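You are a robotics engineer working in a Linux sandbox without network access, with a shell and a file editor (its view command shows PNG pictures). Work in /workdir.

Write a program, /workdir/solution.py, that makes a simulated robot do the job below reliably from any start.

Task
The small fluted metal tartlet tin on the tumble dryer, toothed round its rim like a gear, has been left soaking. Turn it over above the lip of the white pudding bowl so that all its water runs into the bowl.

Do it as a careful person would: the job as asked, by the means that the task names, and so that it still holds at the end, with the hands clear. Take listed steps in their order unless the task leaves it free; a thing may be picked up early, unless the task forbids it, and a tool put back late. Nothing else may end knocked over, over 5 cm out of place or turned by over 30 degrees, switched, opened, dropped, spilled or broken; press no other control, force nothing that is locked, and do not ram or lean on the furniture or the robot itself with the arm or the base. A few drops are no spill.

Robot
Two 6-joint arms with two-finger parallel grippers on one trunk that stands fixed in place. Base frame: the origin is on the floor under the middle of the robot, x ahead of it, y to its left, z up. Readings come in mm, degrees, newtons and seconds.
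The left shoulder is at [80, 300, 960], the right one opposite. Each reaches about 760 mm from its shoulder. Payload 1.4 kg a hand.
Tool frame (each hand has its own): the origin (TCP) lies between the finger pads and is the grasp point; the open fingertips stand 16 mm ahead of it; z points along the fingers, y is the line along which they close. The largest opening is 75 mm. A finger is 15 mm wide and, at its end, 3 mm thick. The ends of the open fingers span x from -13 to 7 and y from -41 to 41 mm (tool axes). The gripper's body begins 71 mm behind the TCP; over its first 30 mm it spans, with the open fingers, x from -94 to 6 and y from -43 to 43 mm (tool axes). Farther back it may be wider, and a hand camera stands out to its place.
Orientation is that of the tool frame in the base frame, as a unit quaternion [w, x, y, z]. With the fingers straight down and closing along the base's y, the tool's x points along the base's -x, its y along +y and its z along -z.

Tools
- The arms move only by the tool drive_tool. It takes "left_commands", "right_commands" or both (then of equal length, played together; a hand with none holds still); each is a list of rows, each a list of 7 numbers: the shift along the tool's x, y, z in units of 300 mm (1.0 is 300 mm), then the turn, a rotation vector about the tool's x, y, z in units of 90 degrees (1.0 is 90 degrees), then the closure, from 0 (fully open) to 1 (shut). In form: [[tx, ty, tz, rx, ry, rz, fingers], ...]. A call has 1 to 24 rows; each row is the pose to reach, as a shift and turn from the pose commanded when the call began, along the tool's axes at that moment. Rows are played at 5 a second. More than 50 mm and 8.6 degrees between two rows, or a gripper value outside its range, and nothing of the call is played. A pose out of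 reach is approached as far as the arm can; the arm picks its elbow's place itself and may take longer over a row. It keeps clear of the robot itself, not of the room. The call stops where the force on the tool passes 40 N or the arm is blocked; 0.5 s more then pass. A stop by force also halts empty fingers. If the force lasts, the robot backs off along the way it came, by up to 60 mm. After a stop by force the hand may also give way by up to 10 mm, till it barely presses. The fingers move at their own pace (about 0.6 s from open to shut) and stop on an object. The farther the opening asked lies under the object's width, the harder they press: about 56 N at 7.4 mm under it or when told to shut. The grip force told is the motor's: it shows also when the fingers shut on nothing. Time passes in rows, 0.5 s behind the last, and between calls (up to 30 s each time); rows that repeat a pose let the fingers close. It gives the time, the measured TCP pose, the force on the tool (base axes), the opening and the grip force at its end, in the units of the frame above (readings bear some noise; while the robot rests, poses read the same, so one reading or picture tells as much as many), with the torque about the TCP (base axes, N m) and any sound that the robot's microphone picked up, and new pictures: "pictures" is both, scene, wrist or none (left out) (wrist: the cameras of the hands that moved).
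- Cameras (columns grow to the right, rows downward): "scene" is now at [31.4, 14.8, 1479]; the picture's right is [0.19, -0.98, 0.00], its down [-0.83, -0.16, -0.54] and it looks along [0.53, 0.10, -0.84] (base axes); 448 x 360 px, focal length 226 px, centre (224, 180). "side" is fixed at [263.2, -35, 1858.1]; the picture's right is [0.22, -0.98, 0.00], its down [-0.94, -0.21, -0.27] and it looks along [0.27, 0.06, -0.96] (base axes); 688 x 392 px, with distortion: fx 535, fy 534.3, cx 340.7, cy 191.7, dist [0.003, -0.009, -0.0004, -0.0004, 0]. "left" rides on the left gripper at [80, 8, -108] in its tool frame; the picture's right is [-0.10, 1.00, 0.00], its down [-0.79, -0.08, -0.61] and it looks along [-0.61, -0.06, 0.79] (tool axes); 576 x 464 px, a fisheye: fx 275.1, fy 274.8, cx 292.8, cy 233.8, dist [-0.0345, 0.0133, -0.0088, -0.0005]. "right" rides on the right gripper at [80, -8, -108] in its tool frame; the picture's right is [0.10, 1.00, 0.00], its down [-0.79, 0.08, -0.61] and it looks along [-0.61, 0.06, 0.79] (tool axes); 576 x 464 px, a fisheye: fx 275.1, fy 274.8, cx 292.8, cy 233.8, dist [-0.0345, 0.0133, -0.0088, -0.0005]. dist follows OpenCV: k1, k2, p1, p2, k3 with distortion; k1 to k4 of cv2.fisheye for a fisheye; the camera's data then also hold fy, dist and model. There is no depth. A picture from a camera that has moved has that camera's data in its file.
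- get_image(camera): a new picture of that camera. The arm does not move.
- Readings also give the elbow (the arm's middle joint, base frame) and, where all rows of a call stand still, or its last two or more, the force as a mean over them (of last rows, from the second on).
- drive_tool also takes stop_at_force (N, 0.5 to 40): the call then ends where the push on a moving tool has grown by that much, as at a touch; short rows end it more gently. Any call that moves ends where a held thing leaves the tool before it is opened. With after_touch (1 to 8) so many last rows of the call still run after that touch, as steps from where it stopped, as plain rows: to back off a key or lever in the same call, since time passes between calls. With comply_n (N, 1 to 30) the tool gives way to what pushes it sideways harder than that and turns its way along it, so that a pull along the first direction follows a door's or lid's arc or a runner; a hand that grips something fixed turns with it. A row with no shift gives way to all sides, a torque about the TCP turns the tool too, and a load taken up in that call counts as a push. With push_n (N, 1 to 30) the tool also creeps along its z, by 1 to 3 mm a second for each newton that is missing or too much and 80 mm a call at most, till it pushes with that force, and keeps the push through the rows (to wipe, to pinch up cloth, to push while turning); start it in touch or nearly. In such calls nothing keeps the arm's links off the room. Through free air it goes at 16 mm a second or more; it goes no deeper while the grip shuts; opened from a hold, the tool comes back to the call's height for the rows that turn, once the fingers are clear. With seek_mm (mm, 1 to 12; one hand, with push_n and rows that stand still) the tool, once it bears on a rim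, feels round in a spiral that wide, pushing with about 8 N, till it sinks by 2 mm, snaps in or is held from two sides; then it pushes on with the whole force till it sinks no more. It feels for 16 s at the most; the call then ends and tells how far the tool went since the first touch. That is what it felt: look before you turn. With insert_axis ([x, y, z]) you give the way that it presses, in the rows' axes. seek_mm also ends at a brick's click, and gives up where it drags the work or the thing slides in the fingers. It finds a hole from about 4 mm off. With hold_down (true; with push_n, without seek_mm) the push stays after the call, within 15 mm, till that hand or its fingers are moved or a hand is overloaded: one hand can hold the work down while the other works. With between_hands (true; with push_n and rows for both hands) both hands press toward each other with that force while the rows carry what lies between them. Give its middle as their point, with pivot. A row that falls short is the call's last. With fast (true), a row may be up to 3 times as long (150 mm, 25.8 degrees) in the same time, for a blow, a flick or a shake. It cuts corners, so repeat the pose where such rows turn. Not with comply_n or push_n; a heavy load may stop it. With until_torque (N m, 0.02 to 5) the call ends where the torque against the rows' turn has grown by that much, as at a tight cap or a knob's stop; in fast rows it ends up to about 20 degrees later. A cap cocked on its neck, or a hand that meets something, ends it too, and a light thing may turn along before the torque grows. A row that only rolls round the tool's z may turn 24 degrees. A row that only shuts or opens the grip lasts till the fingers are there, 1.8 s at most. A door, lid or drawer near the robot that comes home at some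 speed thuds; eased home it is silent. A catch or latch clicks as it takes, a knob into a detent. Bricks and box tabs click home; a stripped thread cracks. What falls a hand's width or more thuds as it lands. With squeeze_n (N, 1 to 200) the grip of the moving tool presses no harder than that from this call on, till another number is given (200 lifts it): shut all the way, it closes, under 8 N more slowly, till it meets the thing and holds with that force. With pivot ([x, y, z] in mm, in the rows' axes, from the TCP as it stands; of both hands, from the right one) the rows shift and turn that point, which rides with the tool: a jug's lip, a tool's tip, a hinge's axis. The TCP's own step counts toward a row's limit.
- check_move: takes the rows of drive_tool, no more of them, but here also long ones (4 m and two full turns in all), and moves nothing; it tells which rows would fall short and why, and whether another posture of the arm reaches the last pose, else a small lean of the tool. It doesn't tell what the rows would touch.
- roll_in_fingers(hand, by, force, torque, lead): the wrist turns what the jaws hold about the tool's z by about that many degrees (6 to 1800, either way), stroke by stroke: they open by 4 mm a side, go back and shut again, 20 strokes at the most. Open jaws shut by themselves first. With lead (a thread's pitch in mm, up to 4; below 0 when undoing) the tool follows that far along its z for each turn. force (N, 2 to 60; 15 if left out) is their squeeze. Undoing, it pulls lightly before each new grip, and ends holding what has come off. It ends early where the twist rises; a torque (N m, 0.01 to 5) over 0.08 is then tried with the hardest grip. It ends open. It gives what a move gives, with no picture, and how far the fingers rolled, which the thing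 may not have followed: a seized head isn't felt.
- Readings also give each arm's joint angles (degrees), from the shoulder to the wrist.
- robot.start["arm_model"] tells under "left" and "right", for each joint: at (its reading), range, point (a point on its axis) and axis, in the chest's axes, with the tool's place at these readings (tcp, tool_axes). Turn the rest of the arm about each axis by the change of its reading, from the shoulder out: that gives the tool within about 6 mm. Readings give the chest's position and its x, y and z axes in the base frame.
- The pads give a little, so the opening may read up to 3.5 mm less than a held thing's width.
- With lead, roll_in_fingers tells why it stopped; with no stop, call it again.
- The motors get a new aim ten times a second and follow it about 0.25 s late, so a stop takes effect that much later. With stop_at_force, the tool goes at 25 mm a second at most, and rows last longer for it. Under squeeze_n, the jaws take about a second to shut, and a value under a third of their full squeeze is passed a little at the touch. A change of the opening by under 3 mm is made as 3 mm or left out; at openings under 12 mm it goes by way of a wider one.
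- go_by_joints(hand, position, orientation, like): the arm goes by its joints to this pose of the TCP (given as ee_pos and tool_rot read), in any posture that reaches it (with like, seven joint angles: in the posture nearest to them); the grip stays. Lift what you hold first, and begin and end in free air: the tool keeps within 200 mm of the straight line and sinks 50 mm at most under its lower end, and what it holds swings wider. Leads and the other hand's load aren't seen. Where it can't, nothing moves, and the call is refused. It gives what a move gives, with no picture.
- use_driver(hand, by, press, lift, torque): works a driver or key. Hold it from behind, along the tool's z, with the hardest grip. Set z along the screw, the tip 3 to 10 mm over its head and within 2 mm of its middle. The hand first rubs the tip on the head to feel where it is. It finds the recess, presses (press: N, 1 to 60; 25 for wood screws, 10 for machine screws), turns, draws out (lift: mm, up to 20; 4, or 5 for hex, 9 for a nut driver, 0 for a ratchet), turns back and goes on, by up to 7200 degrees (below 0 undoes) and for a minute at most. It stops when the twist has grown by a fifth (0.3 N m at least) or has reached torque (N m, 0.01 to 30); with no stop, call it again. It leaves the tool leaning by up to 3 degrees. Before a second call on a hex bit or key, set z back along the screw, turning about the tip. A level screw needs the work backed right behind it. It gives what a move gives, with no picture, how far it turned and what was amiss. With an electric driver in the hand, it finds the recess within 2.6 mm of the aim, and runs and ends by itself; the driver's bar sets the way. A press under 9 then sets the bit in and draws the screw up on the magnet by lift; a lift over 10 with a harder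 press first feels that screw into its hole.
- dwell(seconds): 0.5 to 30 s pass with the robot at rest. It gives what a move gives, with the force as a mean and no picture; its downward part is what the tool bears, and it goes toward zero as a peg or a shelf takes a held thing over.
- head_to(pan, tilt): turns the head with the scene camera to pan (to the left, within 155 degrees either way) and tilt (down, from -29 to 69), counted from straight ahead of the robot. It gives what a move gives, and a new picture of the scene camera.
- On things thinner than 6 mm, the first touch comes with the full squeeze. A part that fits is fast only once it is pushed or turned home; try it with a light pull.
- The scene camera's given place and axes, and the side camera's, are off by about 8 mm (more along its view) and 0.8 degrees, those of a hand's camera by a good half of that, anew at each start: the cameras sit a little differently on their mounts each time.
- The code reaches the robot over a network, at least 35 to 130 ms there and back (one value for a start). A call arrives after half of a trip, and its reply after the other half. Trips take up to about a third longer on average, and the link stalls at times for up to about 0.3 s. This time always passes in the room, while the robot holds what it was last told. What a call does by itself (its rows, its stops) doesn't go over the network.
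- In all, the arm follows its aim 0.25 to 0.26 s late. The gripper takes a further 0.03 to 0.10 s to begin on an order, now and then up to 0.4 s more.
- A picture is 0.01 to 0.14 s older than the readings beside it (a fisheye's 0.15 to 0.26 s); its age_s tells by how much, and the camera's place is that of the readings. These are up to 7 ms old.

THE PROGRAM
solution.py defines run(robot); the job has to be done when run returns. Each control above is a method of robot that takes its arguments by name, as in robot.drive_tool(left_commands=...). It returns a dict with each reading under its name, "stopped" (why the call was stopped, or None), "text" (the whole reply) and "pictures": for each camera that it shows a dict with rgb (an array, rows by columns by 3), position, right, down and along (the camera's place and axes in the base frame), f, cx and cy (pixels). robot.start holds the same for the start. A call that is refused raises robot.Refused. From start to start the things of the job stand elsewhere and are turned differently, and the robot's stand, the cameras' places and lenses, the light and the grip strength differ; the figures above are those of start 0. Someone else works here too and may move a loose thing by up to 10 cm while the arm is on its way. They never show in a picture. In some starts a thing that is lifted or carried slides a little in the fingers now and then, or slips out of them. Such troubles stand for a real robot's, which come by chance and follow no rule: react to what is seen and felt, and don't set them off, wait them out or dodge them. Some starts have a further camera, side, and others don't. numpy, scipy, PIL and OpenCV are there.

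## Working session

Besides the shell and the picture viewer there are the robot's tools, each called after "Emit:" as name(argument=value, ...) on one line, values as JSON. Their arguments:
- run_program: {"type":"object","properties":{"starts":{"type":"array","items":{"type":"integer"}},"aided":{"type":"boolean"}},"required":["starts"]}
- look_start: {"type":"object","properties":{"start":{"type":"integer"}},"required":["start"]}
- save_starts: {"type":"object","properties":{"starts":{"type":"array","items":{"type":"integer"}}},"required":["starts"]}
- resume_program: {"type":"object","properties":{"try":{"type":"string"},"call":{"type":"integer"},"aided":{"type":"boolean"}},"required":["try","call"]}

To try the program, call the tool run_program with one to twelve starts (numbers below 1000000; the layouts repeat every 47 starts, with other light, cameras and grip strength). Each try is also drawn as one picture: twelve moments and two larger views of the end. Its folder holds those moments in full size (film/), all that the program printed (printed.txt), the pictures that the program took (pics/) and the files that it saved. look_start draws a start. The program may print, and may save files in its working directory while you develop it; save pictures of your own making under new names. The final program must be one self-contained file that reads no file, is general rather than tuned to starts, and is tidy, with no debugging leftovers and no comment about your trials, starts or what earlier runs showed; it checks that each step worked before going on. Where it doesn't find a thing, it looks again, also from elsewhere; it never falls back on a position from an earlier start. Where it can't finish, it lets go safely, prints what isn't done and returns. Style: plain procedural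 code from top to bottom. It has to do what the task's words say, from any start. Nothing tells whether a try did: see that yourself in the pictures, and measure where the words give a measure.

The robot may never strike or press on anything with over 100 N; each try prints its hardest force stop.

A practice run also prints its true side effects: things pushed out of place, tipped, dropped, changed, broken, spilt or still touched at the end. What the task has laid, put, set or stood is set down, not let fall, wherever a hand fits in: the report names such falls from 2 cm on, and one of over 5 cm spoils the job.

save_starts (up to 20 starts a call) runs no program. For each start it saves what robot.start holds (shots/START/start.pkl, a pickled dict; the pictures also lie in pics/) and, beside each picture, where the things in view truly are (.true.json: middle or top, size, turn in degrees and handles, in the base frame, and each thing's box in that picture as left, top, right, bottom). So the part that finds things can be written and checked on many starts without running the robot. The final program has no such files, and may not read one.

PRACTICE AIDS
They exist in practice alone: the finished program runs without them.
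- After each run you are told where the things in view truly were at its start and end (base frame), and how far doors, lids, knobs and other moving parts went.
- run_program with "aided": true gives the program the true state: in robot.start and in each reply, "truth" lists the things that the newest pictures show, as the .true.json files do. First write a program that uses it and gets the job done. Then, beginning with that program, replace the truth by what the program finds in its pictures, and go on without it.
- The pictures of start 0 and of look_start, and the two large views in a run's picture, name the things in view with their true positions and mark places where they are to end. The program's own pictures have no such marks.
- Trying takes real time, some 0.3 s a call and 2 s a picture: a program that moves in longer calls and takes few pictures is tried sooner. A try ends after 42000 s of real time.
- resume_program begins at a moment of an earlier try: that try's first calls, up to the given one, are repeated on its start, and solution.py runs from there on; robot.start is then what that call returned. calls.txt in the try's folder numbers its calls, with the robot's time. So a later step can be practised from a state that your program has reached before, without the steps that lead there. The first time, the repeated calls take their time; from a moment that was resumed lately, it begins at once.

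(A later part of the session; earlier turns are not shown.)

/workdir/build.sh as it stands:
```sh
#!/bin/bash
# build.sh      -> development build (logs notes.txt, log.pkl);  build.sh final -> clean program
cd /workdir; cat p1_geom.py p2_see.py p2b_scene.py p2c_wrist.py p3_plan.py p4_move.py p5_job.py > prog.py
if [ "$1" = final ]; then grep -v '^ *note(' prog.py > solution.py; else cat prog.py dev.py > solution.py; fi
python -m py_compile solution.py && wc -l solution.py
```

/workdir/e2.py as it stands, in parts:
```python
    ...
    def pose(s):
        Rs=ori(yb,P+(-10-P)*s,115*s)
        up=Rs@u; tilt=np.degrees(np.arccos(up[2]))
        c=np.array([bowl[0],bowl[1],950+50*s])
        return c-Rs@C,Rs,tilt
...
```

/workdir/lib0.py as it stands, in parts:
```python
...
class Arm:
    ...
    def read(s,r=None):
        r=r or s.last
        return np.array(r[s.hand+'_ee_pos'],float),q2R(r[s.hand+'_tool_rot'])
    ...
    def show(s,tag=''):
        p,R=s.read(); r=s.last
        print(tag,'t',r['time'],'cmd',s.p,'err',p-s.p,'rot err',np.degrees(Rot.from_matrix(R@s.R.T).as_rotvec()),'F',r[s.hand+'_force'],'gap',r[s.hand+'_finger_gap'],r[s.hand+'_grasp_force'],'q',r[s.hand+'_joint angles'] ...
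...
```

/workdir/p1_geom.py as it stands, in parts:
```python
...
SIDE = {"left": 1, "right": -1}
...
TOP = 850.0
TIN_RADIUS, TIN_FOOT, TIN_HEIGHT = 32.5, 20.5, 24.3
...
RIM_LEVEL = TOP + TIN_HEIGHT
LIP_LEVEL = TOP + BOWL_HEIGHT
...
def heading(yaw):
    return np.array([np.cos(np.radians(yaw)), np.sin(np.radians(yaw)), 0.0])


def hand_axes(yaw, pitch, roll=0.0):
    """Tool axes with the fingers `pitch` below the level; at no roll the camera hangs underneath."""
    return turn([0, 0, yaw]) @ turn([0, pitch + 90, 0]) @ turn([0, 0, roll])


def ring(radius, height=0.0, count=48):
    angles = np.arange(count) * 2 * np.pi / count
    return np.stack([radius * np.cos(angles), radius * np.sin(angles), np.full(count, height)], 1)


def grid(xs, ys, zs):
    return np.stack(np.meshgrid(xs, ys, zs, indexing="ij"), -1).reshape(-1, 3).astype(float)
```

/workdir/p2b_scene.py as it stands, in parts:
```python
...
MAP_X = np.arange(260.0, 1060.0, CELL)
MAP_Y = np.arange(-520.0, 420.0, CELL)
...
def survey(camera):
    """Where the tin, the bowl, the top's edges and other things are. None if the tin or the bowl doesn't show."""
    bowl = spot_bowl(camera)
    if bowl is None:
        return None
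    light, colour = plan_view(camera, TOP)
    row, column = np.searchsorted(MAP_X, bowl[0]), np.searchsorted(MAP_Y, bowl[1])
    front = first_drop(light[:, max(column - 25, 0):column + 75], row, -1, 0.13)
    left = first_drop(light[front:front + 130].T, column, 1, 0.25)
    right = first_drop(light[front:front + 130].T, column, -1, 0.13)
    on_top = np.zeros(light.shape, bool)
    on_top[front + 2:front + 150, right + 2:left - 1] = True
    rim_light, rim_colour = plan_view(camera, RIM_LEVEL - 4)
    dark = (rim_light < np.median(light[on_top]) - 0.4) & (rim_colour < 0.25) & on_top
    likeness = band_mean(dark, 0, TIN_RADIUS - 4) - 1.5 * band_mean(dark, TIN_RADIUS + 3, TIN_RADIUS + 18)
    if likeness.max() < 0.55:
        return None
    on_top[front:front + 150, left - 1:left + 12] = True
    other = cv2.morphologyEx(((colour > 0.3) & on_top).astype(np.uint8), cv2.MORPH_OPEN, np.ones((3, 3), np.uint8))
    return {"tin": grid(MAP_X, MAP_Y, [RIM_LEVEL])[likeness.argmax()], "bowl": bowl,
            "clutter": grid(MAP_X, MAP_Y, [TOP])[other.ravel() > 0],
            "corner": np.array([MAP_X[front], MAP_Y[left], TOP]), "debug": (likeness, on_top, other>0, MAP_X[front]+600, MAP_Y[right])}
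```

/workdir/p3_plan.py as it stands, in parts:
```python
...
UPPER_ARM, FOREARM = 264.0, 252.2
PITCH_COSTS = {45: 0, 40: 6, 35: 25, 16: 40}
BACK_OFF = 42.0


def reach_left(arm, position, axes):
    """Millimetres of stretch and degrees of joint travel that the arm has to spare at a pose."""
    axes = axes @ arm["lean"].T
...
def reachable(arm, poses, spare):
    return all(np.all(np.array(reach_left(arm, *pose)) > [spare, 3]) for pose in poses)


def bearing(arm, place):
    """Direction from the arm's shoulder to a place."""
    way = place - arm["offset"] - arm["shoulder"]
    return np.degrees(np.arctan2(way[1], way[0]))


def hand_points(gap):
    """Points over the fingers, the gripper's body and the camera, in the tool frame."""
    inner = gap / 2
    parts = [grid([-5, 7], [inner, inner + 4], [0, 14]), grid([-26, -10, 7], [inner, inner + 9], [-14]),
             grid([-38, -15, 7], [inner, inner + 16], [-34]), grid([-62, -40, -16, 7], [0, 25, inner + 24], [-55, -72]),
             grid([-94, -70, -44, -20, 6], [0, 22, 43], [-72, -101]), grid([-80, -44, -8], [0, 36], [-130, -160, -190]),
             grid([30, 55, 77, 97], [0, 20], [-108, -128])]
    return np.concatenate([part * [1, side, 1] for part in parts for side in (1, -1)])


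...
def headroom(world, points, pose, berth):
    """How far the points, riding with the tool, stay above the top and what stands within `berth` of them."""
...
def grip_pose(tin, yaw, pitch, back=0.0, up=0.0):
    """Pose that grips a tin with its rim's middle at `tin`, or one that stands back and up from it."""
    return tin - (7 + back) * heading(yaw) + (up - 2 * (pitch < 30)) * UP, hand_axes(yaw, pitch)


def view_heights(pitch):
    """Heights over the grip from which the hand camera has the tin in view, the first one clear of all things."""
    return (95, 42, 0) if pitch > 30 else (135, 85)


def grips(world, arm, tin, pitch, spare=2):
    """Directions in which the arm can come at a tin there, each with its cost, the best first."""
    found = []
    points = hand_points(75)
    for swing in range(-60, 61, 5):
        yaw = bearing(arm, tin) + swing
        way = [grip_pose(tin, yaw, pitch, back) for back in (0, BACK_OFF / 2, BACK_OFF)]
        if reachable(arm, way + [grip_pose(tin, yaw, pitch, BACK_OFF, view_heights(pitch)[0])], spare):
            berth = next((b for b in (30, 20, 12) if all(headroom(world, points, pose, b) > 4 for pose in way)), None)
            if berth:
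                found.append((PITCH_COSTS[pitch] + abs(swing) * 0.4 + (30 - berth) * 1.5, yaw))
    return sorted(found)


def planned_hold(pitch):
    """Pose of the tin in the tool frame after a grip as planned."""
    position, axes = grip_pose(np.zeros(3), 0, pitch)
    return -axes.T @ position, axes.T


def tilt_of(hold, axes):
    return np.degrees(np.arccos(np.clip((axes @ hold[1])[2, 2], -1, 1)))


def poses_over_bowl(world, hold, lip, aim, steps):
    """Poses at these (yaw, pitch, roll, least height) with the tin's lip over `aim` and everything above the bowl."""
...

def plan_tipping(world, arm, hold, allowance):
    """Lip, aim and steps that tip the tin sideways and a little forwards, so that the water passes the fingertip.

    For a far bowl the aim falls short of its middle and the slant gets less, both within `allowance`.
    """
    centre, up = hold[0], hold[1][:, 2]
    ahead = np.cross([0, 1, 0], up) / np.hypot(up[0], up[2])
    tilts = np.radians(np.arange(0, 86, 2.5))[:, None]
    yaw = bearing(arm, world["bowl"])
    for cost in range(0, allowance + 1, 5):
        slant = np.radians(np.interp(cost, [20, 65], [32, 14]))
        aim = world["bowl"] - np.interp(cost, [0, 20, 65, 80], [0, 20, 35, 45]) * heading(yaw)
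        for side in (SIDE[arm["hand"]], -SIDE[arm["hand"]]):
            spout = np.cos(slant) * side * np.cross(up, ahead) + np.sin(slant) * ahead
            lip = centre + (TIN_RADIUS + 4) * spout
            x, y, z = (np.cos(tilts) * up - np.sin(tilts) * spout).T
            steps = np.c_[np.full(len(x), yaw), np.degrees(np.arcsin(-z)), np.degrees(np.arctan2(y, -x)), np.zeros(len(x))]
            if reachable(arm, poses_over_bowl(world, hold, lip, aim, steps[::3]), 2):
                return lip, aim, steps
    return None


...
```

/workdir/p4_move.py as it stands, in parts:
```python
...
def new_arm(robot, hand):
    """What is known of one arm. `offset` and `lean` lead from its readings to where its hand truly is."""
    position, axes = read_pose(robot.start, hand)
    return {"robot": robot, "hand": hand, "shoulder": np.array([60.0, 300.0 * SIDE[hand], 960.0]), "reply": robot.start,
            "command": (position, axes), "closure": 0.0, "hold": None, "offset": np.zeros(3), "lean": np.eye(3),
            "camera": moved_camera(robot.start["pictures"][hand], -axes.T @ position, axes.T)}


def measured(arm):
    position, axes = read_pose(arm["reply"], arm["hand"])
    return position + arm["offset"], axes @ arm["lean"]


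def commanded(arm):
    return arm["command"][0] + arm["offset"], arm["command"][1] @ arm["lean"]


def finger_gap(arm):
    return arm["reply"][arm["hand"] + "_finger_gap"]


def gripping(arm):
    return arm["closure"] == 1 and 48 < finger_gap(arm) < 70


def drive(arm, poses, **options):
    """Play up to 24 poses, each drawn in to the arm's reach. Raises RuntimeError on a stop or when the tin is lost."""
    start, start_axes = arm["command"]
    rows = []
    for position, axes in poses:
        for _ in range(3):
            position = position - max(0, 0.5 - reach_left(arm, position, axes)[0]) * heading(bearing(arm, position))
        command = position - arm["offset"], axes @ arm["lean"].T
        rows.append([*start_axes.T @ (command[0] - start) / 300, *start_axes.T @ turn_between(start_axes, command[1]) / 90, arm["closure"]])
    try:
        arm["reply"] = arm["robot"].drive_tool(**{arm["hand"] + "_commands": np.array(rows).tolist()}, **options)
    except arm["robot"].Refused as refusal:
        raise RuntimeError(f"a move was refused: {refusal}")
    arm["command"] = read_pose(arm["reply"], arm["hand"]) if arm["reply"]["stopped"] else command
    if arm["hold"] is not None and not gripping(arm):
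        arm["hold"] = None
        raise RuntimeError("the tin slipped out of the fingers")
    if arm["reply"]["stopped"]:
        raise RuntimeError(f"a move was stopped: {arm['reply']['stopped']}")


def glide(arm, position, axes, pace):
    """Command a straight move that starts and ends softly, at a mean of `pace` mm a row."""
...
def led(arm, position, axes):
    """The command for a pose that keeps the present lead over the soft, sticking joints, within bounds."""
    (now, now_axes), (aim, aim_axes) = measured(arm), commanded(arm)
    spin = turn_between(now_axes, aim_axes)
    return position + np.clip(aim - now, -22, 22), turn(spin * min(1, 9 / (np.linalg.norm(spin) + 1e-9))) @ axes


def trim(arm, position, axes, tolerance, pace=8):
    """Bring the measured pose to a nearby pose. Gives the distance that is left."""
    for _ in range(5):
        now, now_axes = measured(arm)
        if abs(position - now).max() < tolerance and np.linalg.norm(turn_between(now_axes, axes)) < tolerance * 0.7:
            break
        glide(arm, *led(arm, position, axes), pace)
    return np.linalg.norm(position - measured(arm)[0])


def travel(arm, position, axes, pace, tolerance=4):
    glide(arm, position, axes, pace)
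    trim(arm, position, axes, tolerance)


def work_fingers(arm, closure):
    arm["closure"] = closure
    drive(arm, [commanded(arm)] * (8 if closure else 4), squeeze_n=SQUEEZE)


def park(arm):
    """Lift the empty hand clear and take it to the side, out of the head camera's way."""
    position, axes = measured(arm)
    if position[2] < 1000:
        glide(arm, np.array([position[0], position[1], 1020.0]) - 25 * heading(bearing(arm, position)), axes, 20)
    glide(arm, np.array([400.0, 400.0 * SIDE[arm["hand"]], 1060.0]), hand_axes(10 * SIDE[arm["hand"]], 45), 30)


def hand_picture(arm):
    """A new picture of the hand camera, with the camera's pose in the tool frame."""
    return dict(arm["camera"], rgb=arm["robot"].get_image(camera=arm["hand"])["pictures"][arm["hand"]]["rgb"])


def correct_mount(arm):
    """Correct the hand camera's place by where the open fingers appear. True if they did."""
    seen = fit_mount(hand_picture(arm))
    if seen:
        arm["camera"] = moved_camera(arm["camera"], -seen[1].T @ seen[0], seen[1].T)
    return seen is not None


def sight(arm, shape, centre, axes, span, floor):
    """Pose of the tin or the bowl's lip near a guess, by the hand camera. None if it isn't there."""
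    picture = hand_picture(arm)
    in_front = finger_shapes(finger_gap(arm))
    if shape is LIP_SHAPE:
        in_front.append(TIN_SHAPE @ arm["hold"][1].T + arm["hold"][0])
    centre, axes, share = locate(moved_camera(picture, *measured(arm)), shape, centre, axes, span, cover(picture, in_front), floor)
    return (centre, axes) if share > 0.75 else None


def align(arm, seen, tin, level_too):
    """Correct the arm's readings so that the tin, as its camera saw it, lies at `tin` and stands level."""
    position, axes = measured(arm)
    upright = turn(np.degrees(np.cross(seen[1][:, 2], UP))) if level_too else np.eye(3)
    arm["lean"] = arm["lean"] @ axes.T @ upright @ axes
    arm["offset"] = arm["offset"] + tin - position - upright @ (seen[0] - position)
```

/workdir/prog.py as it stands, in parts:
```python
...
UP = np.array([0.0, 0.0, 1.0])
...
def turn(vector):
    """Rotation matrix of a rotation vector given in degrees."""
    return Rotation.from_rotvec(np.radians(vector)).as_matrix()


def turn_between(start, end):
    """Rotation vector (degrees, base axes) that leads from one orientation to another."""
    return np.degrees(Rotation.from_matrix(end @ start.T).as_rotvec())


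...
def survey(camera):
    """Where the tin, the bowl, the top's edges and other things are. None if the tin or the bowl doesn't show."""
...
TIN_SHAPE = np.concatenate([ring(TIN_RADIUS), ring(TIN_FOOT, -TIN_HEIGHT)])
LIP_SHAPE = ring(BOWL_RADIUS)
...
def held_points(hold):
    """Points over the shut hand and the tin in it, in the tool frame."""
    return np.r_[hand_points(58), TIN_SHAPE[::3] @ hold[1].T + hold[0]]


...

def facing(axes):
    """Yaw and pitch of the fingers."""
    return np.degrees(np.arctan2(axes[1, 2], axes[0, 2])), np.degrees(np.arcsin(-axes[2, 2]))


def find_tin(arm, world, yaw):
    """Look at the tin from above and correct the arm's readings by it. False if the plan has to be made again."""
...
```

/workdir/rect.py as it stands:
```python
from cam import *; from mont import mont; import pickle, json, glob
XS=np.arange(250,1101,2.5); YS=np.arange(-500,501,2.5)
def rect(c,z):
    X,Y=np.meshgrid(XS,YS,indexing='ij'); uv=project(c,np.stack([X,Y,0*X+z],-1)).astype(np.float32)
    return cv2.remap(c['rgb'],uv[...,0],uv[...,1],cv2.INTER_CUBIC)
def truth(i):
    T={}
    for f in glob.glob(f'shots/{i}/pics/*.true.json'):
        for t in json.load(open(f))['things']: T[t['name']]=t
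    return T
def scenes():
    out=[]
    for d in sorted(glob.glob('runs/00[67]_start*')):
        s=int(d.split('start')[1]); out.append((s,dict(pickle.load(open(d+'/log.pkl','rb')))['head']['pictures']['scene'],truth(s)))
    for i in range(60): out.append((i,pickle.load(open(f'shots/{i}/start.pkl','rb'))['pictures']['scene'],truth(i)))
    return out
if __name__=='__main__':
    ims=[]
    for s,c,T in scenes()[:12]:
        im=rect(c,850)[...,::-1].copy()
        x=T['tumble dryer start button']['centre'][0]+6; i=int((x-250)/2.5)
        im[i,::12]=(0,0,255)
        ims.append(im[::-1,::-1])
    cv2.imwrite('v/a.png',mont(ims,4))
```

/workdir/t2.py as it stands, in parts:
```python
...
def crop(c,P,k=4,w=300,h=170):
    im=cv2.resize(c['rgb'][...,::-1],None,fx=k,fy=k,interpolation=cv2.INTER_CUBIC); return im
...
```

```bash
cd /workdir; python - <<'EOF'
from PIL import Image
o=Image.new('RGB',(1200,680))
for i,r in enumerate(['014_start0','014_start7']):
    im=Image.open(f'runs/{r}/film.png'); o.paste(im.crop((800,750,1110,920)).resize((600,340),Image.LANCZOS).point(lambda v:int(255*(v/255)**0.6)),(600*i,0))
    im=Image.open(sorted(__import__('glob').glob(f'runs/{r}/film/*.png'))[-1]); o.paste(im.crop((160,150,310,235)).resize((600,340),Image.LANCZOS),(600*i,340))
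o.save('v/z1.png')
EOF
```

```text
(no output)
```

View /workdir/v/z1.png

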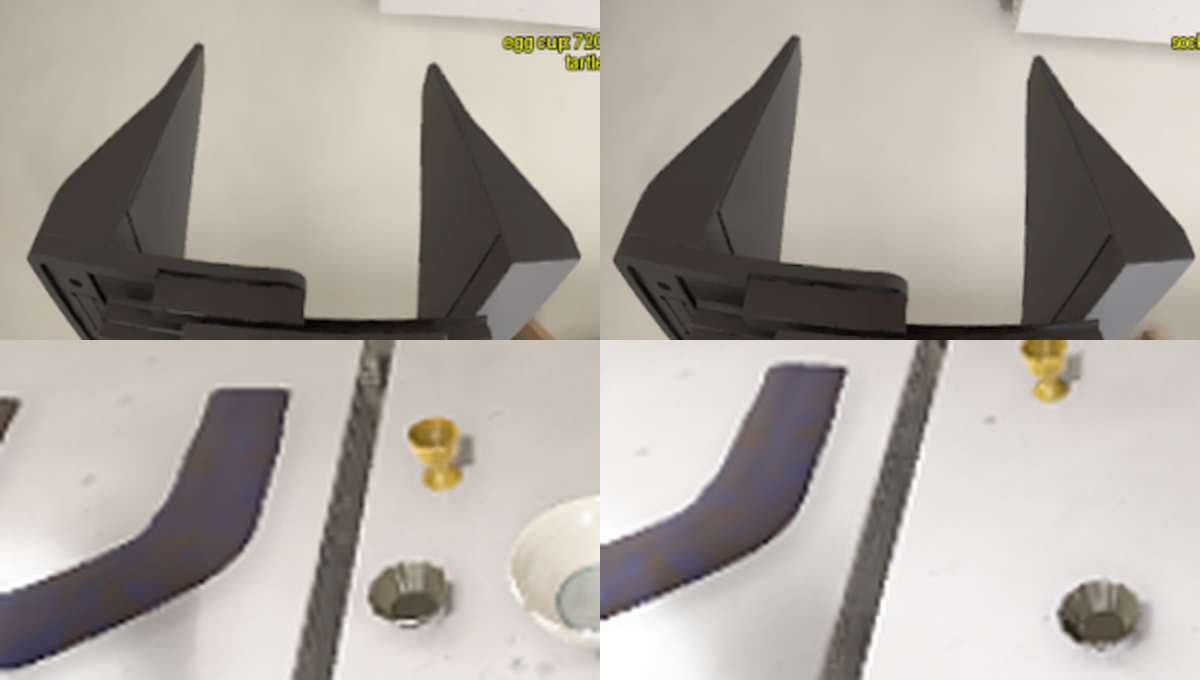

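```bash
cd /workdir; mkdir -p old; cp p*.py old/; python - <<'EOF'
import re
s=open('p1_geom.py').read()
s=s.replace('''def ring(radius''','''def facing(axes):
    """Yaw and pitch of the fingers."""
    return np.degrees(np.arctan2(axes[1, 2], axes[0, 2])), np.degrees(np.arcsin(-axes[2, 2]))


def ring(radius''')
open('p1_geom.py','w').write(s)
s=open('p2b_scene.py').read()
s=s.replace(''', "debug": (likeness, on_top, other>0, MAP_X[front]+600, MAP_Y[right])}''','}')
open('p2b_scene.py','w').write(s)

s=open('p3_plan.py').read()
s=s.replace('''PITCH_COSTS = {45: 0, 40: 6, 35: 25, 16: 40}
BACK_OFF = 42.0
''','''PITCH_COSTS = {45: 0, 40: 6, 35: 25, 16: 40}
SECOND_GRIP_COST = 70
BACK_OFF = 42.0
# Ways to tip the tin, the best first: cost, forward slant of the stream, how far it falls short of the bowl's middle.
TIPPINGS = ((0, 45, 0), (4, 38, 5), (10, 32, 12), (25, 28, 20), (50, 22, 25), (90, 16, 30), (140, 14, 38), (200, 14, 46))
''')
s=s.replace('''def hand_points(gap):''','''def within_reach(arm, position, axes, spare):
    """The position, drawn in towards the shoulder as far as it takes to leave that much stretch to spare."""
    for _ in range(3):
        position = position - max(0, spare - reach_left(arm, position, axes)[0]) * heading(bearing(arm, position))
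    return position


def hand_points(gap):''')
a=s.index('def grips('); b=s.index('def planned_hold(')
s=s[:a]+'''def best_grip(world, arm, tin, pitch):
    """Cost and yaw of the best way for the arm to come at a tin there. The cost is infinite if there is none."""
    best = (np.inf, 0.0)
    points = hand_points(75)
    for swing in sorted(range(-60, 61, 5), key=abs):
        cost, yaw = PITCH_COSTS[pitch] + abs(swing) * 0.4, bearing(arm, tin) + swing
        if cost > best[0]:
            break
        way = [grip_pose(tin, yaw, pitch, back) for back in (0, BACK_OFF / 2, BACK_OFF)]
        view = grip_pose(tin, yaw, pitch, BACK_OFF, view_heights(pitch)[0])
        cost += next((extra for spare, extra in ((16, 0), (10, 15), (4, 40), (-5, 120)) if reachable(arm, way + [view], spare)), np.inf)
        if cost < best[0]:
            cost += next((extra for berth, extra in ((30, 0), (20, 15), (12, 40))
                          if all(headroom(world, points, pose, berth) > 4 for pose in way)), np.inf)
        best = min(best, (cost, yaw))
    return best


'''+s[b:]
a=s.index('def plan_tipping(')
s=s[:a]+'''def plan_tipping(world, arm, hold):
    """Cost, lip, aim and steps that tip the tin sideways and forwards, so that the water passes the fingertip."""
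    centre, up = hold[0], hold[1][:, 2]
    ahead = np.cross([0, 1, 0], up) / np.hypot(up[0], up[2])
    tilts = np.radians(np.arange(0, 86, 2.5))[:, None]
    yaw = bearing(arm, world["bowl"])
    for cost, slant, short in TIPPINGS:
        aim = world["bowl"] - short * heading(yaw)
        for side in (SIDE[arm["hand"]], -SIDE[arm["hand"]]):
            spout = np.cos(np.radians(slant)) * side * np.cross(up, ahead) + np.sin(np.radians(slant)) * ahead
            lip = centre + (TIN_RADIUS + 4) * spout
            x, y, z = (np.cos(tilts) * up - np.sin(tilts) * spout).T
            steps = np.c_[np.full(len(x), yaw), np.degrees(np.arcsin(-z)), np.degrees(np.arctan2(y, -x)), np.zeros(len(x))]
            if reachable(arm, poses_over_bowl(world, hold, lip, aim, steps[::3]), 12 if cost < 20 else 5):
                return cost, lip, aim, steps
    return np.inf, None, None, None


def plan_pour(world, arm, hold):
    """Poses that tip the water out and then turn the tin over as far as the wrist allows. None if the bowl is too far."""
    _, lip, aim, steps = plan_tipping(world, arm, hold)
    if steps is None:
        return None
    poses = list(poses_over_bowl(world, hold, lip, aim, steps))
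    last = np.r_[steps[-1, :3], poses[-1][0][2]]
    endings = [np.array([last[0] + swing, pitch, roll * np.sign(last[2]), last[3] + rise])
               for swing in (0, -20, 20, -40, 40) for pitch in range(-35, 16, 5) for roll in (114, 124) for rise in (0, 80, 120)]
    endings.sort(key=lambda end: abs(end[0] - last[0]) / 5 + end[3] / 15 - min(tilt_of(hold, hand_axes(*end[:3])), 132))
    for ending in endings:
        way = np.linspace(last, ending, 21)[1:]
        if all(reachable(arm, poses_over_bowl(world, hold, lip, aim, part), 4) for part in (way[-1:], way)):
            return poses + list(poses_over_bowl(world, hold, lip, aim, way))
    return poses


def plan_move(world, arms):
    """The arm, yaw and pitch to take the tin with, and where to stand it for a second grip (or None to pour at once).

    None if there is no way.
    """
    ways = [(arm, pitch) for arm in arms for pitch in PITCH_COSTS]
    firsts = [best_grip(world, arm, world["tin"], pitch) for arm, pitch in ways]
    pours = [plan_tipping(world, arm, planned_hold(pitch))[0] if pitch < arm["too_steep"] else np.inf for arm, pitch in ways]
    plans = [(cost + pour_cost, arm, yaw, pitch, None) for (arm, pitch), (cost, yaw), pour_cost in zip(ways, firsts, pours)]
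    (cost, yaw), (arm, pitch) = min(zip(firsts, ways), key=lambda first: first[0][0])
    for place in world["corner"] + grid([55, 110], np.arange(-460, -79, 30), [TIN_HEIGHT]):
        to_beat = min(plan[0] for plan in plans)
        moving = cost + SECOND_GRIP_COST + np.linalg.norm(place - world["tin"]) / 40
        if moving < to_beat and headroom(world, TIN_SHAPE, (place, np.eye(3)), 35) > -1:
            moving += best_grip(world, arm, place, pitch)[0] - PITCH_COSTS[pitch]
            plans += [(moving + pour_cost + best_grip(world, other, place, other_pitch)[0], arm, yaw, pitch, place)
                      for (other, other_pitch), pour_cost in zip(ways, pours) if moving + pour_cost + PITCH_COSTS[other_pitch] < to_beat]
    best = min(plans, key=lambda plan: plan[0])
    note("plan", best[0], best[1]["hand"], *best[2:])
    return best[1:] if best[0] < np.inf else None
'''
open('p3_plan.py','w').write(s)
EOF
cat > t8.py <<'EOF'
for f in ('p1_geom','p2_see','p2b_scene','p2c_wrist','p3_plan'): exec(open(f+'.py').read())
import time,lib0
from rect import truth
N=[]
def note(*a): N.append(a)
np.set_printoptions(precision=0,suppress=True)
arms=[dict(hand=h,shoulder=np.array([60.,300*s,960]),offset=np.zeros(3),lean=np.eye(3),too_steep=90) for h,s in SIDE.items()]
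def world(i):
    T=truth(i); T.update(truth(i+47) if i<13 else {})
    b=T.get('tumble dryer start button',{'centre':[394,-335]})['centre']; e=T.get('egg cup')
    return dict(tin=np.array([*T['tartlet tin']['centre'][:2],RIM_LEVEL]),bowl=np.array([*T['pudding bowl']['centre'][:2],LIP_LEVEL]),corner=np.array([b[0]+6,b[1]+535,TOP]),
      clutter=np.concatenate([ring(r)+e['centre'] for r in (8,16,23)]) if e else [])
if __name__=='__main__':
  for i in range(47):
    w=world(i); t=time.time()
    p=plan_move(w,arms)
    if p is None: print(i,'NO PLAN',w['tin'],w['bowl']); continue
    s=f"{i} c{N[-1][1]:.0f} {p[0]['hand'][0]} sw{p[1]-bearing(p[0],w['tin']):.0f} p{p[2]}"
    if p[3] is not None:
        w['tin']=p[3]; p=plan_move(w,arms); s+=f" RELAY {(w['tin']-w['corner'])[:2]} {p[0]['hand'][0]} sw{p[1]-bearing(p[0],w['tin']):.0f} p{p[2]} {'' if p[3] is None else 'AGAIN'}"
    h=planned_hold(p[2]); path=plan_pour(w,p[0],h)
    print(s,'pour%d'%plan_tipping(w,p[0],h)[0],'z%.0f'%path[-1][0][2],'tilt%.0f'%tilt_of(h,path[-1][1]),'%.0fs'%(time.time()-t),end=' | ')
EOF
python t8.py
```

```text
0 c4 l sw0 p45 pour4 z1016 tilt114 0s | 1 c4 r sw0 p45 pour4 z1009 tilt110 0s | 2 c75 l sw0 p35 pour50 z1087 tilt131 0s | 3 c4 r sw0 p45 pour4 z1016 tilt114 0s | 4 c4 r sw0 p45 pour4 z1016 tilt114 0s | 5 c203 l sw0 p45 RELAY [  55. -370.] r sw0 p16  pour90 z1025 tilt127 1s | 6 c4 r sw0 p45 pour4 z1009 tilt110 0s | 7 c6 r sw-5 p45 pour4 z1005 tilt107 0s | 8 c4 r sw0 p45 pour4 z1016 tilt114 0s | 9 c234 l sw0 p35 RELAY [  55. -370.] r sw0 p16  pour90 z1025 tilt127 0s | 10 c115 r sw0 p35 pour90 z1088 tilt131 0s | 11 c4 r sw0 p45 pour4 z1005 tilt107 0s | 12 c6 r sw-5 p45 pour4 z1005 tilt107 0s | 13 c137 l sw0 p45 RELAY [  55. -160.] l sw0 p16  pour25 z1033 tilt127 1s | 14 c4 r sw0 p45 pour4 z1009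 tilt110 0s | 15 c145 l sw0 p45 RELAY [  55. -370.] r sw-5 p16  pour25 z1033 tilt127 1s | 16 c4 l sw0 p45 pour4 z1016 tilt114 0s | 17 c16 l sw0 p40 pour10 z1013 tilt115 0s | 18 c10 r sw0 p45 pour10 z1013 tilt114 0s | 19 c4 r sw0 p45 pour4 z1016 tilt114 0s | 20 c4 r sw0 p45 pour4 z1009 tilt110 0s | 21 c4 l sw0 p45 pour4 z1009 tilt110 0s | 22 c31 r sw0 p40 pour25 z1013 tilt115 0s | 23 c83 l sw0 p45 RELAY [ 110. -100.] r sw0 p45  pour10 z1013 tilt114 0s | 24 c16 l sw0 p40 pour10 z1013 tilt115 0s | 25 c90 l sw0 p45 RELAY [ 110. -100.] r sw0 p40  pour10 z1013 tilt115 0s | 26 c16 r sw0 p40 pour10 z1013 tilt115 0s | 27 c25 r sw0 p35 pour0 z1009 tilt112 0s | 28 c16 l sw0 p40 pour10 z1013 tilt115 0s | 29 c10 r sw0 p45 pour10 z1013 tilt114 0s | 30 c4 l sw0 p45 pour4 z1009 tilt110 0s | 31 c50 l sw0 p35 pour25 z1013 tilt115 0s | 32 c4 r sw0 p45 pour4 z1016 tilt114 0s | 33 c50 r sw0 p35 pour25 z1013 tilt115 0s | 34 c138 r sw0 p45 RELAY [  55. -250.] r sw0 p16  pour25 z1033 tilt127 0s | 35 c139 l sw0 p45 RELAY [  55. -100.] l sw0 p16  pour25 z1033 tilt127 1s | 36 c50 l sw0 p35 pour25 z1013 tilt115 0s | 37 c10 r sw-15 p45 pour4 z1005 tilt107 0s | 38 c52 r sw-5 p16 pour10 z1033 tilt127 0s | 39 c6 r sw0 p40 pour0 z1005 tilt108 0s | 40 c256 l sw0 p45 RELAY [  55. -340.] r sw0 p16  pour140 z1025 tilt127 1s | 41 c4 r sw0 p45 pour4 z1009 tilt110 0s | 42 c155 l sw0 p35 RELAY [  55. -280.] r sw0 p16  pour10 z1029 tilt127 0s | 43 c44 r sw0 p35 pour4 z1013 tilt115 0s | 44 c6 r sw0 p40 pour0 z1005 tilt108 0s | 45 c14 r sw-25 p45 pour4 z1005 tilt107 0s | 46 c4 l sw0 p45 pour4 z1016 tilt114 0s | 
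```

```bash
cd /workdir; python - <<'EOF'
s=open('p3_plan.py').read()
s=s.replace("grid([-80, -44, -8], [0, 36], [-130, -160, -190]),\n             grid([30, 55, 77, 97], [0, 20], [-108, -128])]",
 "grid([-80, -44, -8], [0, 36], [-130, -160, -190]),\n             grid([-90, -44, 2], [0, 45], [-230, -280]), grid([30, 55, 77, 97], [0, 20], [-108, -128])]")
s=s.replace("Points over the fingers, the gripper's body and the camera,","Points over the fingers, the gripper's body, the wrist and the camera,")
open('p3_plan.py','w').write(s)
EOF
cat > t11.py <<'EOF'
from t8 import *
import sys
def ending(world,arm,hold,cap,swings,rises,power):
    _, lip, aim, steps = plan_tipping(world, arm, hold)
    poses = list(poses_over_bowl(world, hold, lip, aim, steps))
    last = np.r_[steps[-1, :3], poses[-1][0][2]]
    ends=[np.array([last[0]+sw,p,r*np.sign(last[2]),last[3]+rise]) for sw in swings for p in range(-45,16,10) for r in range(114,175,10) for rise in rises]
    ends.sort(key=lambda e: abs(e[0]-last[0])/10+e[3]/25-min(tilt_of(hold,hand_axes(*e[:3])),cap))
    for n,e in enumerate(ends):
        way=last+(e-last)*np.linspace(0,1,25)[1:,None]**np.array(power)
        if all(reachable(arm, poses_over_bowl(world, hold, lip, aim, part), 4) for part in (way[-1:], way)):
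            P=list(poses_over_bowl(world, hold, lip, aim, way))
            return 'sw%.0f q%.0f r%.0f z%.0f T%.0f'%(e[0]-last[0],e[1],e[2],P[-1][0][2],tilt_of(hold,P[-1][1]))
for i in (0,1,2,3,6,7,11,12,17,22,30,37,38,40,45):
    w=world(i); p=plan_move(w,arms)
    if p[3] is not None: w['tin']=p[3]; p=plan_move(w,arms)
    h=planned_hold(p[2]); t=time.time()
    print(i,p[0]['hand'][0],p[2],'d%.0f'%np.hypot(*(w['bowl']-p[0]['shoulder'])[:2]),*[ending(w,p[0],h,150,sw,ri,pw)+' |' for sw,ri,pw in (((0,20,-20,40,-40,60,-60),(0,60,120),(1,1,1,1)),((0,20,-20,40,-40,60,-60),(0,60,120,180),(1,1,1.5,.7)),((0,20,-20,40,-40,60,-60,80,-80,100,-100),(0,60,120,180),(1,1,1.5,.7)))],'%.0fs'%(time.time()-t))
EOF
python t11.py
```

```text
0 l 45 d577 sw0 q-5 r-114 z1009 T110 | sw0 q-5 r-114 z1009 T110 | sw0 q-5 r-114 z1009 T110 | 2s
1 r 45 d510 sw60 q5 r144 z1007 T121 | sw60 q5 r144 z1007 T121 | sw60 q5 r144 z1007 T121 | 2s
2 l 35 d685 sw20 q-25 r-124 z1070 T131 | sw20 q-25 r-124 z1070 T131 | sw20 q-25 r-124 z1070 T131 | 1s
3 r 45 d574 sw0 q-5 r114 z1009 T110 | sw0 q-5 r114 z1009 T110 | sw0 q-5 r114 z1009 T110 | 2s
6 r 45 d521 sw60 q5 r144 z1007 T121 | sw60 q5 r144 z1007 T121 | sw60 q5 r144 z1007 T121 | 1s
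7 r 45 d482 sw60 q5 r144 z1007 T121 | sw60 q5 r144 z1007 T121 | sw60 q5 r144 z1007 T121 | 1s
11 r 45 d426 sw60 q5 r154 z1005 T125 | sw60 q5 r154 z1005 T125 | sw60 q5 r154 z1005 T125 | 1s
12 r 45 d405 sw60 q5 r154 z1005 T125 | sw60 q5 r154 z1005 T125 | sw60 q5 r154 z1005 T125 | 1s
17 l 40 d613 sw-60 q5 r-134 z1007 T118 | sw20 q-25 r-124 z1147 T131 | sw20 q-25 r-124 z1147 T131 | 1s
22 r 40 d639 sw-20 q-15 r114 z1016 T118 | sw-20 q-25 r124 z1147 T131 | sw-20 q-25 r124 z1147 T131 | 1s
30 l 45 d538 sw0 q-5 r-114 z1009 T110 | sw-60 q15 r-164 z990 T118 | sw-60 q15 r-164 z990 T118 | 2s
37 r 45 d389 sw60 q5 r154 z1005 T125 | sw60 q5 r164 z1001 T128 | sw60 q5 r164 z1001 T128 | 1s
38 r 16 d700 sw-20 q-25 r124 z1070 T127 | sw-40 q-25 r134 z1076 T136 | sw-40 q-25 r134 z1076 T136 | 1s
40 r 16 d765 sw-40 q-25 r134 z1076 T136 | sw-40 q-25 r134 z1076 T136 | sw-40 q-25 r134 z1076 T136 | 1s
45 r 45 d431 sw60 q5 r144 z1007 T121 | sw60 q5 r154 z1005 T125 | sw60 q5 r154 z1005 T125 | 1s
```

```bash
cd /workdir; python - <<'EOF'
s=open('p3_plan.py').read()
s=s.replace("PITCH_COSTS = {45: 0, 40: 6, 35: 25, 16: 40}","PITCH_COSTS = {40: 0, 46: 12, 35: 20, 16: 40}")
a=s.index('def plan_pour('); b=s.index('def plan_move(')
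s=s[:a]+'''def plan_turning_over(world, arm, lip, aim, last):
    """Steps that go on from the last one of the tipping and turn the tin as far over as the wrist allows."""
    endings = grid(range(-60, 61, 20), range(-35, 16, 5), range(108, 165, 6)) * [1, 1, np.sign(last[2])] + [last[0], 0, 0]
    endings = [np.r_[ending, last[3] + rise] for ending in endings for rise in (0, 70, 140)]
    endings.sort(key=lambda end: abs(end[0] - last[0]) / 10 + end[3] / 20 - min(tilt_of(arm["hold"], hand_axes(*end[:3])), 132))
    for ending in endings:
        steps = last + (ending - last) * np.linspace(0, 1, 25)[1:, None] ** [1, 1, 1.5, 0.7]
        if all(reachable(arm, poses_over_bowl(world, arm["hold"], lip, aim, part), 4) for part in (steps[-1:], steps)):
            return steps
    return np.empty((0, 4))


def plan_pour(world, arm):
    """Poses that tip the water out and then turn the tin over. None if the bowl is too far."""
    _, lip, aim, steps = plan_tipping(world, arm, arm["hold"])
    if steps is None:
        return None
    height = list(poses_over_bowl(world, arm["hold"], lip, aim, steps))[-1][0][2]
    steps = np.r_[steps, plan_turning_over(world, arm, lip, aim, np.r_[steps[-1, :3], height])]
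    return list(poses_over_bowl(world, arm["hold"], lip, aim, steps))


'''+s[b:]
open('p3_plan.py','w').write(s)
s=open('t8.py').read()
s=s.replace("path=plan_pour(w,p[0],h)","p[0]['hold']=h; path=plan_pour(w,p[0])").replace("'z%.0f'%path[-1][0][2],","'z%.0f'%path[-1][0][2],'sw%.0f'%(facing(path[-1][1])[0]-facing(path[0][1])[0]),")
open('t8.py','w').write(s)
EOF
python t8.py
```

```text
0 c0 l sw0 p40 pour0 z998 sw-60 tilt125 1s | 1 c0 r sw0 p40 pour0 z996 sw60 tilt127 1s | 2 c70 l sw0 p35 pour50 z1039 sw40 tilt135 0s | 3 c0 r sw0 p40 pour0 z998 sw60 tilt125 1s | 4 c0 r sw0 p40 pour0 z998 sw60 tilt125 1s | 5 c203 l sw0 p40 RELAY [  55. -370.] r sw0 p16  pour90 z1109 sw-40 tilt133 1s | 6 c0 r sw0 p40 pour0 z998 sw60 tilt125 1s | 7 c2 r sw-5 p40 pour0 z996 sw60 tilt127 1s | 8 c0 r sw0 p40 pour0 z998 sw60 tilt125 1s | 9 c229 l sw0 p35 RELAY [  55. -370.] r sw0 p16  pour90 z1109 sw-40 tilt133 1s | 10 c110 r sw0 p35 pour90 z1056 sw-40 tilt135 0s | 11 c0 r sw0 p40 pour0 z1001 sw60 tilt132 0s | 12 c2 r sw-5 p40 pour0 z1001 sw60 tilt132 0s | 13 c137 l sw0 p40 RELAY [  55. -160.] l sw0 p16  pour25 z1109 sw40 tilt133 1s | 14 c0 r sw0 p40 pour0 z998 sw60 tilt125 1s | 15 c145 l sw0 p40 RELAY [  55. -370.] r sw-5 p16  pour25 z1096 sw-40 tilt139 1s | 16 c4 l sw0 p40 pour4 z1000 sw-60 tilt123 1s | 17 c10 l sw0 p40 pour10 z1037 sw20 tilt122 1s | 18 c4 r sw0 p40 pour4 z1000 sw60 tilt123 1s | 19 c4 r sw0 p40 pour4 z1000 sw60 tilt123 1s | 20 c0 r sw0 p40 pour0 z996 sw60 tilt127 1s | 21 c0 l sw0 p40 pour0 z998 sw-60 tilt125 1s | 22 c25 r sw0 p40 pour25 z1020 sw-20 tilt122 1s | 23 c77 l sw0 p40 RELAY [ 110. -100.] r sw0 p40  pour4 z1000 sw60 tilt123 1s | 24 c10 l sw0 p40 pour10 z1037 sw20 tilt122 1s | 25 c84 l sw0 p40 RELAY [ 110. -100.] r sw0 p40  pour10 z1037 sw-20 tilt122 1s | 26 c10 r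 sw0 p40 pour10 z1037 sw-20 tilt122 1s | 27 c20 r sw0 p35 pour0 z996 sw60 tilt132 0s | 28 c10 l sw0 p40 pour10 z1020 sw20 tilt122 1s | 29 c4 r sw0 p40 pour4 z1000 sw60 tilt123 1s | 30 c0 l sw0 p40 pour0 z998 sw-60 tilt125 1s | 31 c45 l sw0 p35 pour25 z1022 sw40 tilt128 1s | 32 c0 r sw0 p40 pour0 z998 sw60 tilt125 1s | 33 c45 r sw0 p35 pour25 z1022 sw-40 tilt128 1s | 34 c138 l sw0 p40 RELAY [  55. -250.] r sw0 p16  pour25 z1093 sw-40 tilt134 0s | 35 c139 l sw0 p40 RELAY [  55. -100.] l sw0 p16  pour25 z1109 sw40 tilt133 1s | 36 c45 l sw0 p35 pour25 z1022 sw40 tilt128 1s | 37 c6 r sw-15 p40 pour0 z1001 sw60 tilt132 0s | 38 c52 r sw-5 p16 pour10 z1093 sw-40 tilt134 0s | 39 c0 r sw0 p40 pour0 z998 sw60 tilt125 1s | 40 c256 l sw0 p40 RELAY [  55. -340.] r sw0 p16  pour140 z1109 sw-40 tilt133 1s | 41 c0 r sw0 p40 pour0 z998 sw60 tilt125 1s | 42 c150 l sw0 p35 RELAY [  55. -280.] r sw0 p16  pour10 z1078 sw-40 tilt140 1s | 43 c39 r sw0 p35 pour4 z1000 sw60 tilt127 1s | 44 c0 r sw0 p40 pour0 z996 sw60 tilt127 1s | 45 c10 r sw-25 p40 pour0 z1004 sw60 tilt130 1s | 46 c0 l sw0 p40 pour0 z998 sw-60 tilt125 1s | 
```

```bash
cd /workdir; python - <<'EOF'
s=open('p4_move.py').read()
s=s.replace('''"offset": np.zeros(3), "lean": np.eye(3),
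            "camera"''','''"offset": np.zeros(3), "lean": np.eye(3), "too_steep": 90,
            "camera"''')
s=s.replace('''        for _ in range(3):
            position = position - max(0, 0.5 - reach_left(arm, position, axes)[0]) * heading(bearing(arm, position))
        command = position - arm["offset"], axes @ arm["lean"].T
''','''        command = within_reach(arm, position, axes, 2.5) - arm["offset"], axes @ arm["lean"].T
''')
s=s.replace('''"""Play up to 24 poses, each drawn in to the arm's reach. Raises RuntimeError on a stop or when the tin is lost."""''',
'''"""Play up to 24 poses, short of full stretch, where the arm sways. Raises RuntimeError on a stop or when the tin is lost."""''')
s=s.replace('''    """Bring the measured pose to a nearby pose. Gives the distance that is left."""
''','''    """Bring the measured pose to a nearby pose, or as near to it as the arm reaches."""
    position = within_reach(arm, position, axes, 3)
''')
s=s.replace('''    return np.linalg.norm(position - measured(arm)[0])
''','')
a=s.index('def park('); b=s.index('def hand_picture(')
s=s[:a]+'''def rise(arm, height, axes, pace):
    """Take the hand up to a height, and in towards the shoulder if it is near the end of its reach."""
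    trim(arm, within_reach(arm, np.r_[measured(arm)[0][:2], height], axes, 16), axes, 5, pace)


def park(arm):
    """Lift the empty hand clear and take it to the side, out of the head camera's way."""
    position, axes = measured(arm)
    if position[2] < 985:
        rise(arm, 1000, axes, 20)
    glide(arm, np.array([400.0, 400.0 * SIDE[arm["hand"]], 1060.0]), hand_axes(10 * SIDE[arm["hand"]], 45), 30)


'''+s[b:]
s=s.replace("return (centre, axes) if share > 0.75 else None","return (centre, axes) if share > 0.7 else None")
open('p4_move.py','w').write(s)
EOF
cat > p5_job.py <<'EOF'


# ---------------------------------------------------------------- the steps of the job

def look_round(robot):
    """Survey the top, turning the head to other views if the things don't show."""
    for pan, tilt in ((-3, 48), (-15, 55), (10, 42)):
        world = survey(robot.head_to(pan=pan, tilt=tilt)["pictures"]["scene"])
        if world:
            return world
    return None


def confirm_tin(arm, world, yaw):
    """Look at the tin from above and correct the arm's readings by it. False if the survey has to be made again."""
    position, axes = grip_pose(world["tin"], yaw, 40, 55, 100)
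    travel(arm, within_reach(arm, position, axes, 16), axes, 25)
    seen = sight(arm, TIN_SHAPE, world["tin"], np.eye(3), 70, 0.06)
    if seen is None:
        arm.update(offset=np.zeros(3), lean=np.eye(3))
        return False
    align(arm, seen, world["tin"], True)
    return np.hypot(*(seen[0] - world["tin"])[:2]) < 18


def approach(arm, tin, yaw, pitch):
    """Come down in front of the tin and slide the open fingers round its rim, looking again on the way."""
    first, *others = view_heights(pitch)
    travel(arm, *grip_pose(tin, yaw, pitch, BACK_OFF, first), 20, 6)
    for back, up in [(BACK_OFF, up) for up in others] + [(0, 0)] * (pitch > 30):
        trim(arm, *grip_pose(tin, yaw, pitch, back, up), 2)
        seen = sight(arm, TIN_SHAPE, tin, np.eye(3), 25, 0.06)
        if seen and np.linalg.norm(seen[0] - tin) < 16:
            align(arm, seen, tin, up > 0 and pitch > 30)
        elif seen or up > 0:
            raise RuntimeError("the tin isn't where it was seen")
    if pitch < 30:
        trim(arm, *grip_pose(tin, yaw, pitch, BACK_OFF), 2)
    trim(arm, *grip_pose(tin, yaw, pitch), 2)
    if np.linalg.norm(measured(arm)[0] - grip_pose(tin, yaw, pitch)[0]) > 10:
        raise RuntimeError("the fingers didn't get round the tin")


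def check_hold(arm):
    """Measure how the tin lies in the fingers. Raises RuntimeError if it has all but slid out of them."""
    position, axes = measured(arm)
    seen = sight(arm, TIN_SHAPE, position + axes @ arm["hold"][0], axes @ arm["hold"][1], 20, 0.06)
    if seen:
        arm["hold"] = axes.T @ (seen[0] - position), axes.T @ seen[1]
    note("hold", arm["hold"][0], axes @ arm["hold"][0], finger_gap(arm))
    if arm["hold"][0][2] > 16:
        raise RuntimeError("the tin hangs by the very fingertips")


def pick_up(arm, world, yaw, pitch):
    approach(arm, world["tin"], yaw, pitch)
    work_fingers(arm, 1.0)
    if not gripping(arm):
        raise RuntimeError("the fingers shut beside the tin")
    position, axes = measured(arm)
    arm["hold"] = axes.T @ (world["tin"] - position), axes.T
    rise(arm, position[2] + 40, axes, 5)
    check_hold(arm)


def level_pose(arm, place, yaw):
    """Pose that holds the tin level with its rim's middle at a place."""
    x, y, z = arm["hold"][1][:, 2]
    axes = hand_axes(yaw, np.degrees(np.arcsin(-z)), np.degrees(np.arctan2(y, -x)))
    return place - axes @ arm["hold"][0], axes


def carry(arm, world, position, axes):
    """Take the tin to a level pose: up till all things are cleared, across, and down."""
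    start, start_axes = measured(arm)
    start_axes = level_pose(arm, start, facing(start_axes)[0])[1]
    spin, points = turn_between(start_axes, axes), held_points(arm["hold"])
    way = [(np.r_[(start + share * (position - start))[:2], 0], turn(share * spin) @ start_axes) for share in np.linspace(0, 1, 25)]
    height = max(position[2], *(30 - headroom(world, points, pose, 30) for pose in way))
    if height > start[2] + 10 or tilt_of(arm["hold"], measured(arm)[1]) > 5:
        rise(arm, max(height, start[2]), start_axes, 10)
    travel(arm, within_reach(arm, np.r_[position[:2], height], axes, 8), axes, 12)
    trim(arm, position, axes, 3)


def let_go(arm):
    """Open the fingers and draw them up and back."""
    arm["hold"] = None
    work_fingers(arm, 0.0)
    position, axes = measured(arm)
    glide(arm, *led(arm, position + 70 * UP - 25 * heading(facing(axes)[0]), axes), 10)


def set_down(arm, world, place, yaw):
    """Lower the tin till the top takes it, and let go."""
    position, axes = level_pose(arm, place, yaw)
    carry(arm, world, position + 40 * UP, axes)
    glide(arm, *led(arm, position + 18 * UP, axes), 6)
    heights = [measured(arm)[0][2]]
    while len(heights) < 4 or heights[-4] - heights[-1] > 3 or heights[-1] > position[2] + 12:
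        if len(heights) > 20:
            raise RuntimeError("the tin didn't come to rest on the top")
        aim, aim_axes = commanded(arm)
        drive(arm, [(aim - 3 * UP, aim_axes)])
        heights.append(measured(arm)[0][2])
    note("down", np.array(heights) - position[2])
    aim, aim_axes = commanded(arm)
    drive(arm, [(aim + 8 * UP, aim_axes)])
    let_go(arm)


def measure_bowl(arm, world):
    """Measure the bowl's lip with the hand camera. Gives how far it is from where it was thought to be."""
    check_hold(arm)
    seen = sight(arm, LIP_SHAPE, world["bowl"], np.eye(3), 50, 0.025) or sight(arm, LIP_SHAPE, world["bowl"], np.eye(3), 140, 0.025)
    if seen is None:
        raise RuntimeError("the bowl isn't where it was seen")
    shift, world["bowl"] = seen[0] - world["bowl"], seen[0]
    return np.linalg.norm(shift)


def reach_bowl(arm, world, pitch):
    """Carry the tin to just above the bowl's lip. Gives the poses of the pour."""
    yaw = bearing(arm, world["bowl"])
    position, axes = level_pose(arm, world["bowl"] - 110 * heading(yaw), yaw)
    position[2] = LIP_LEVEL + 45 - (held_points(arm["hold"]) @ axes[2]).min()
    carry(arm, world, position, axes)
    measure_bowl(arm, world)
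    for _ in range(4):
        poses = plan_pour(world, arm)
        if poses is None:
            arm["too_steep"] = pitch
            raise RuntimeError("the bowl is out of reach with this grip")
        carry(arm, world, *poses[0])
        if measure_bowl(arm, world) < 9:
            return poses
    raise RuntimeError("the bowl doesn't stay in place")


def pour(arm, world, poses):
    """Tip the tin slowly over the bowl, turn it over, let it drain and turn it back."""
    for first in range(1, len(poses), 6):
        drive(arm, [led(arm, *pose) for pose in poses[first:first + 6]])
    trim(arm, *poses[-1], 5)
    arm["robot"].dwell(seconds=2)
    world["emptied"] = tilt_of(arm["hold"], measured(arm)[1]) > 80
    note("tilt", tilt_of(arm["hold"], measured(arm)[1]), tilt_of(arm["hold"], poses[-1][1]))
    back = poses[::-1]
    for first in range(1, len(back), 20):
        drive(arm, [(position + 10 * UP, axes) for position, axes in back[first:first + 20]])


def handle_tin(arms, arm, world, yaw):
    """Pick the tin up and either empty it and stand it back, or stand it where a second grip reaches the bowl."""
    plan = confirm_tin(arm, world, yaw) and plan_move(world, arms)
    if not plan or plan[0] is not arm:
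        return
    _, yaw, pitch, relay = plan
    pick_up(arm, world, yaw, pitch)
    if relay is None:
        pour(arm, world, reach_bowl(arm, world, pitch))
        set_down(arm, world, world["tin"], yaw)
    else:
        set_down(arm, world, relay, best_grip(world, arm, relay, pitch)[1])


def withdraw(arm, world, yaw):
    """Stand the tin back if it is still held, open the fingers if they are shut, and park the hand."""
    for _ in range(3):
        try:
            if arm["hold"] is not None:
                set_down(arm, world, world["tin"], yaw)
            elif arm["closure"]:
                let_go(arm)
            park(arm)
            return
        except RuntimeError as trouble:
            print("Trouble:", trouble)


def run(robot):
    arms = [new_arm(robot, hand) for hand in SIDE]
    for arm in arms:
        park(arm)
        correct_mount(arm)
    for _ in range(12):
        world = look_round(robot)
        plan = world and plan_move(world, arms)
        if not plan:
            break
        arm, yaw = plan[:2]
        try:
            handle_tin(arms, arm, world, yaw)
        except RuntimeError as trouble:
            print("Trouble:", trouble)
        withdraw(arm, world, yaw)
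        if world.get("emptied"):
            note("marks", hand_picture(arm) is None)
            print("Done." if look_round(robot) else "The tin is emptied, but it isn't seen standing on the dryer.")
            return
    print("Not done")
EOF
./build.sh
```

```text
834 solution.py
```

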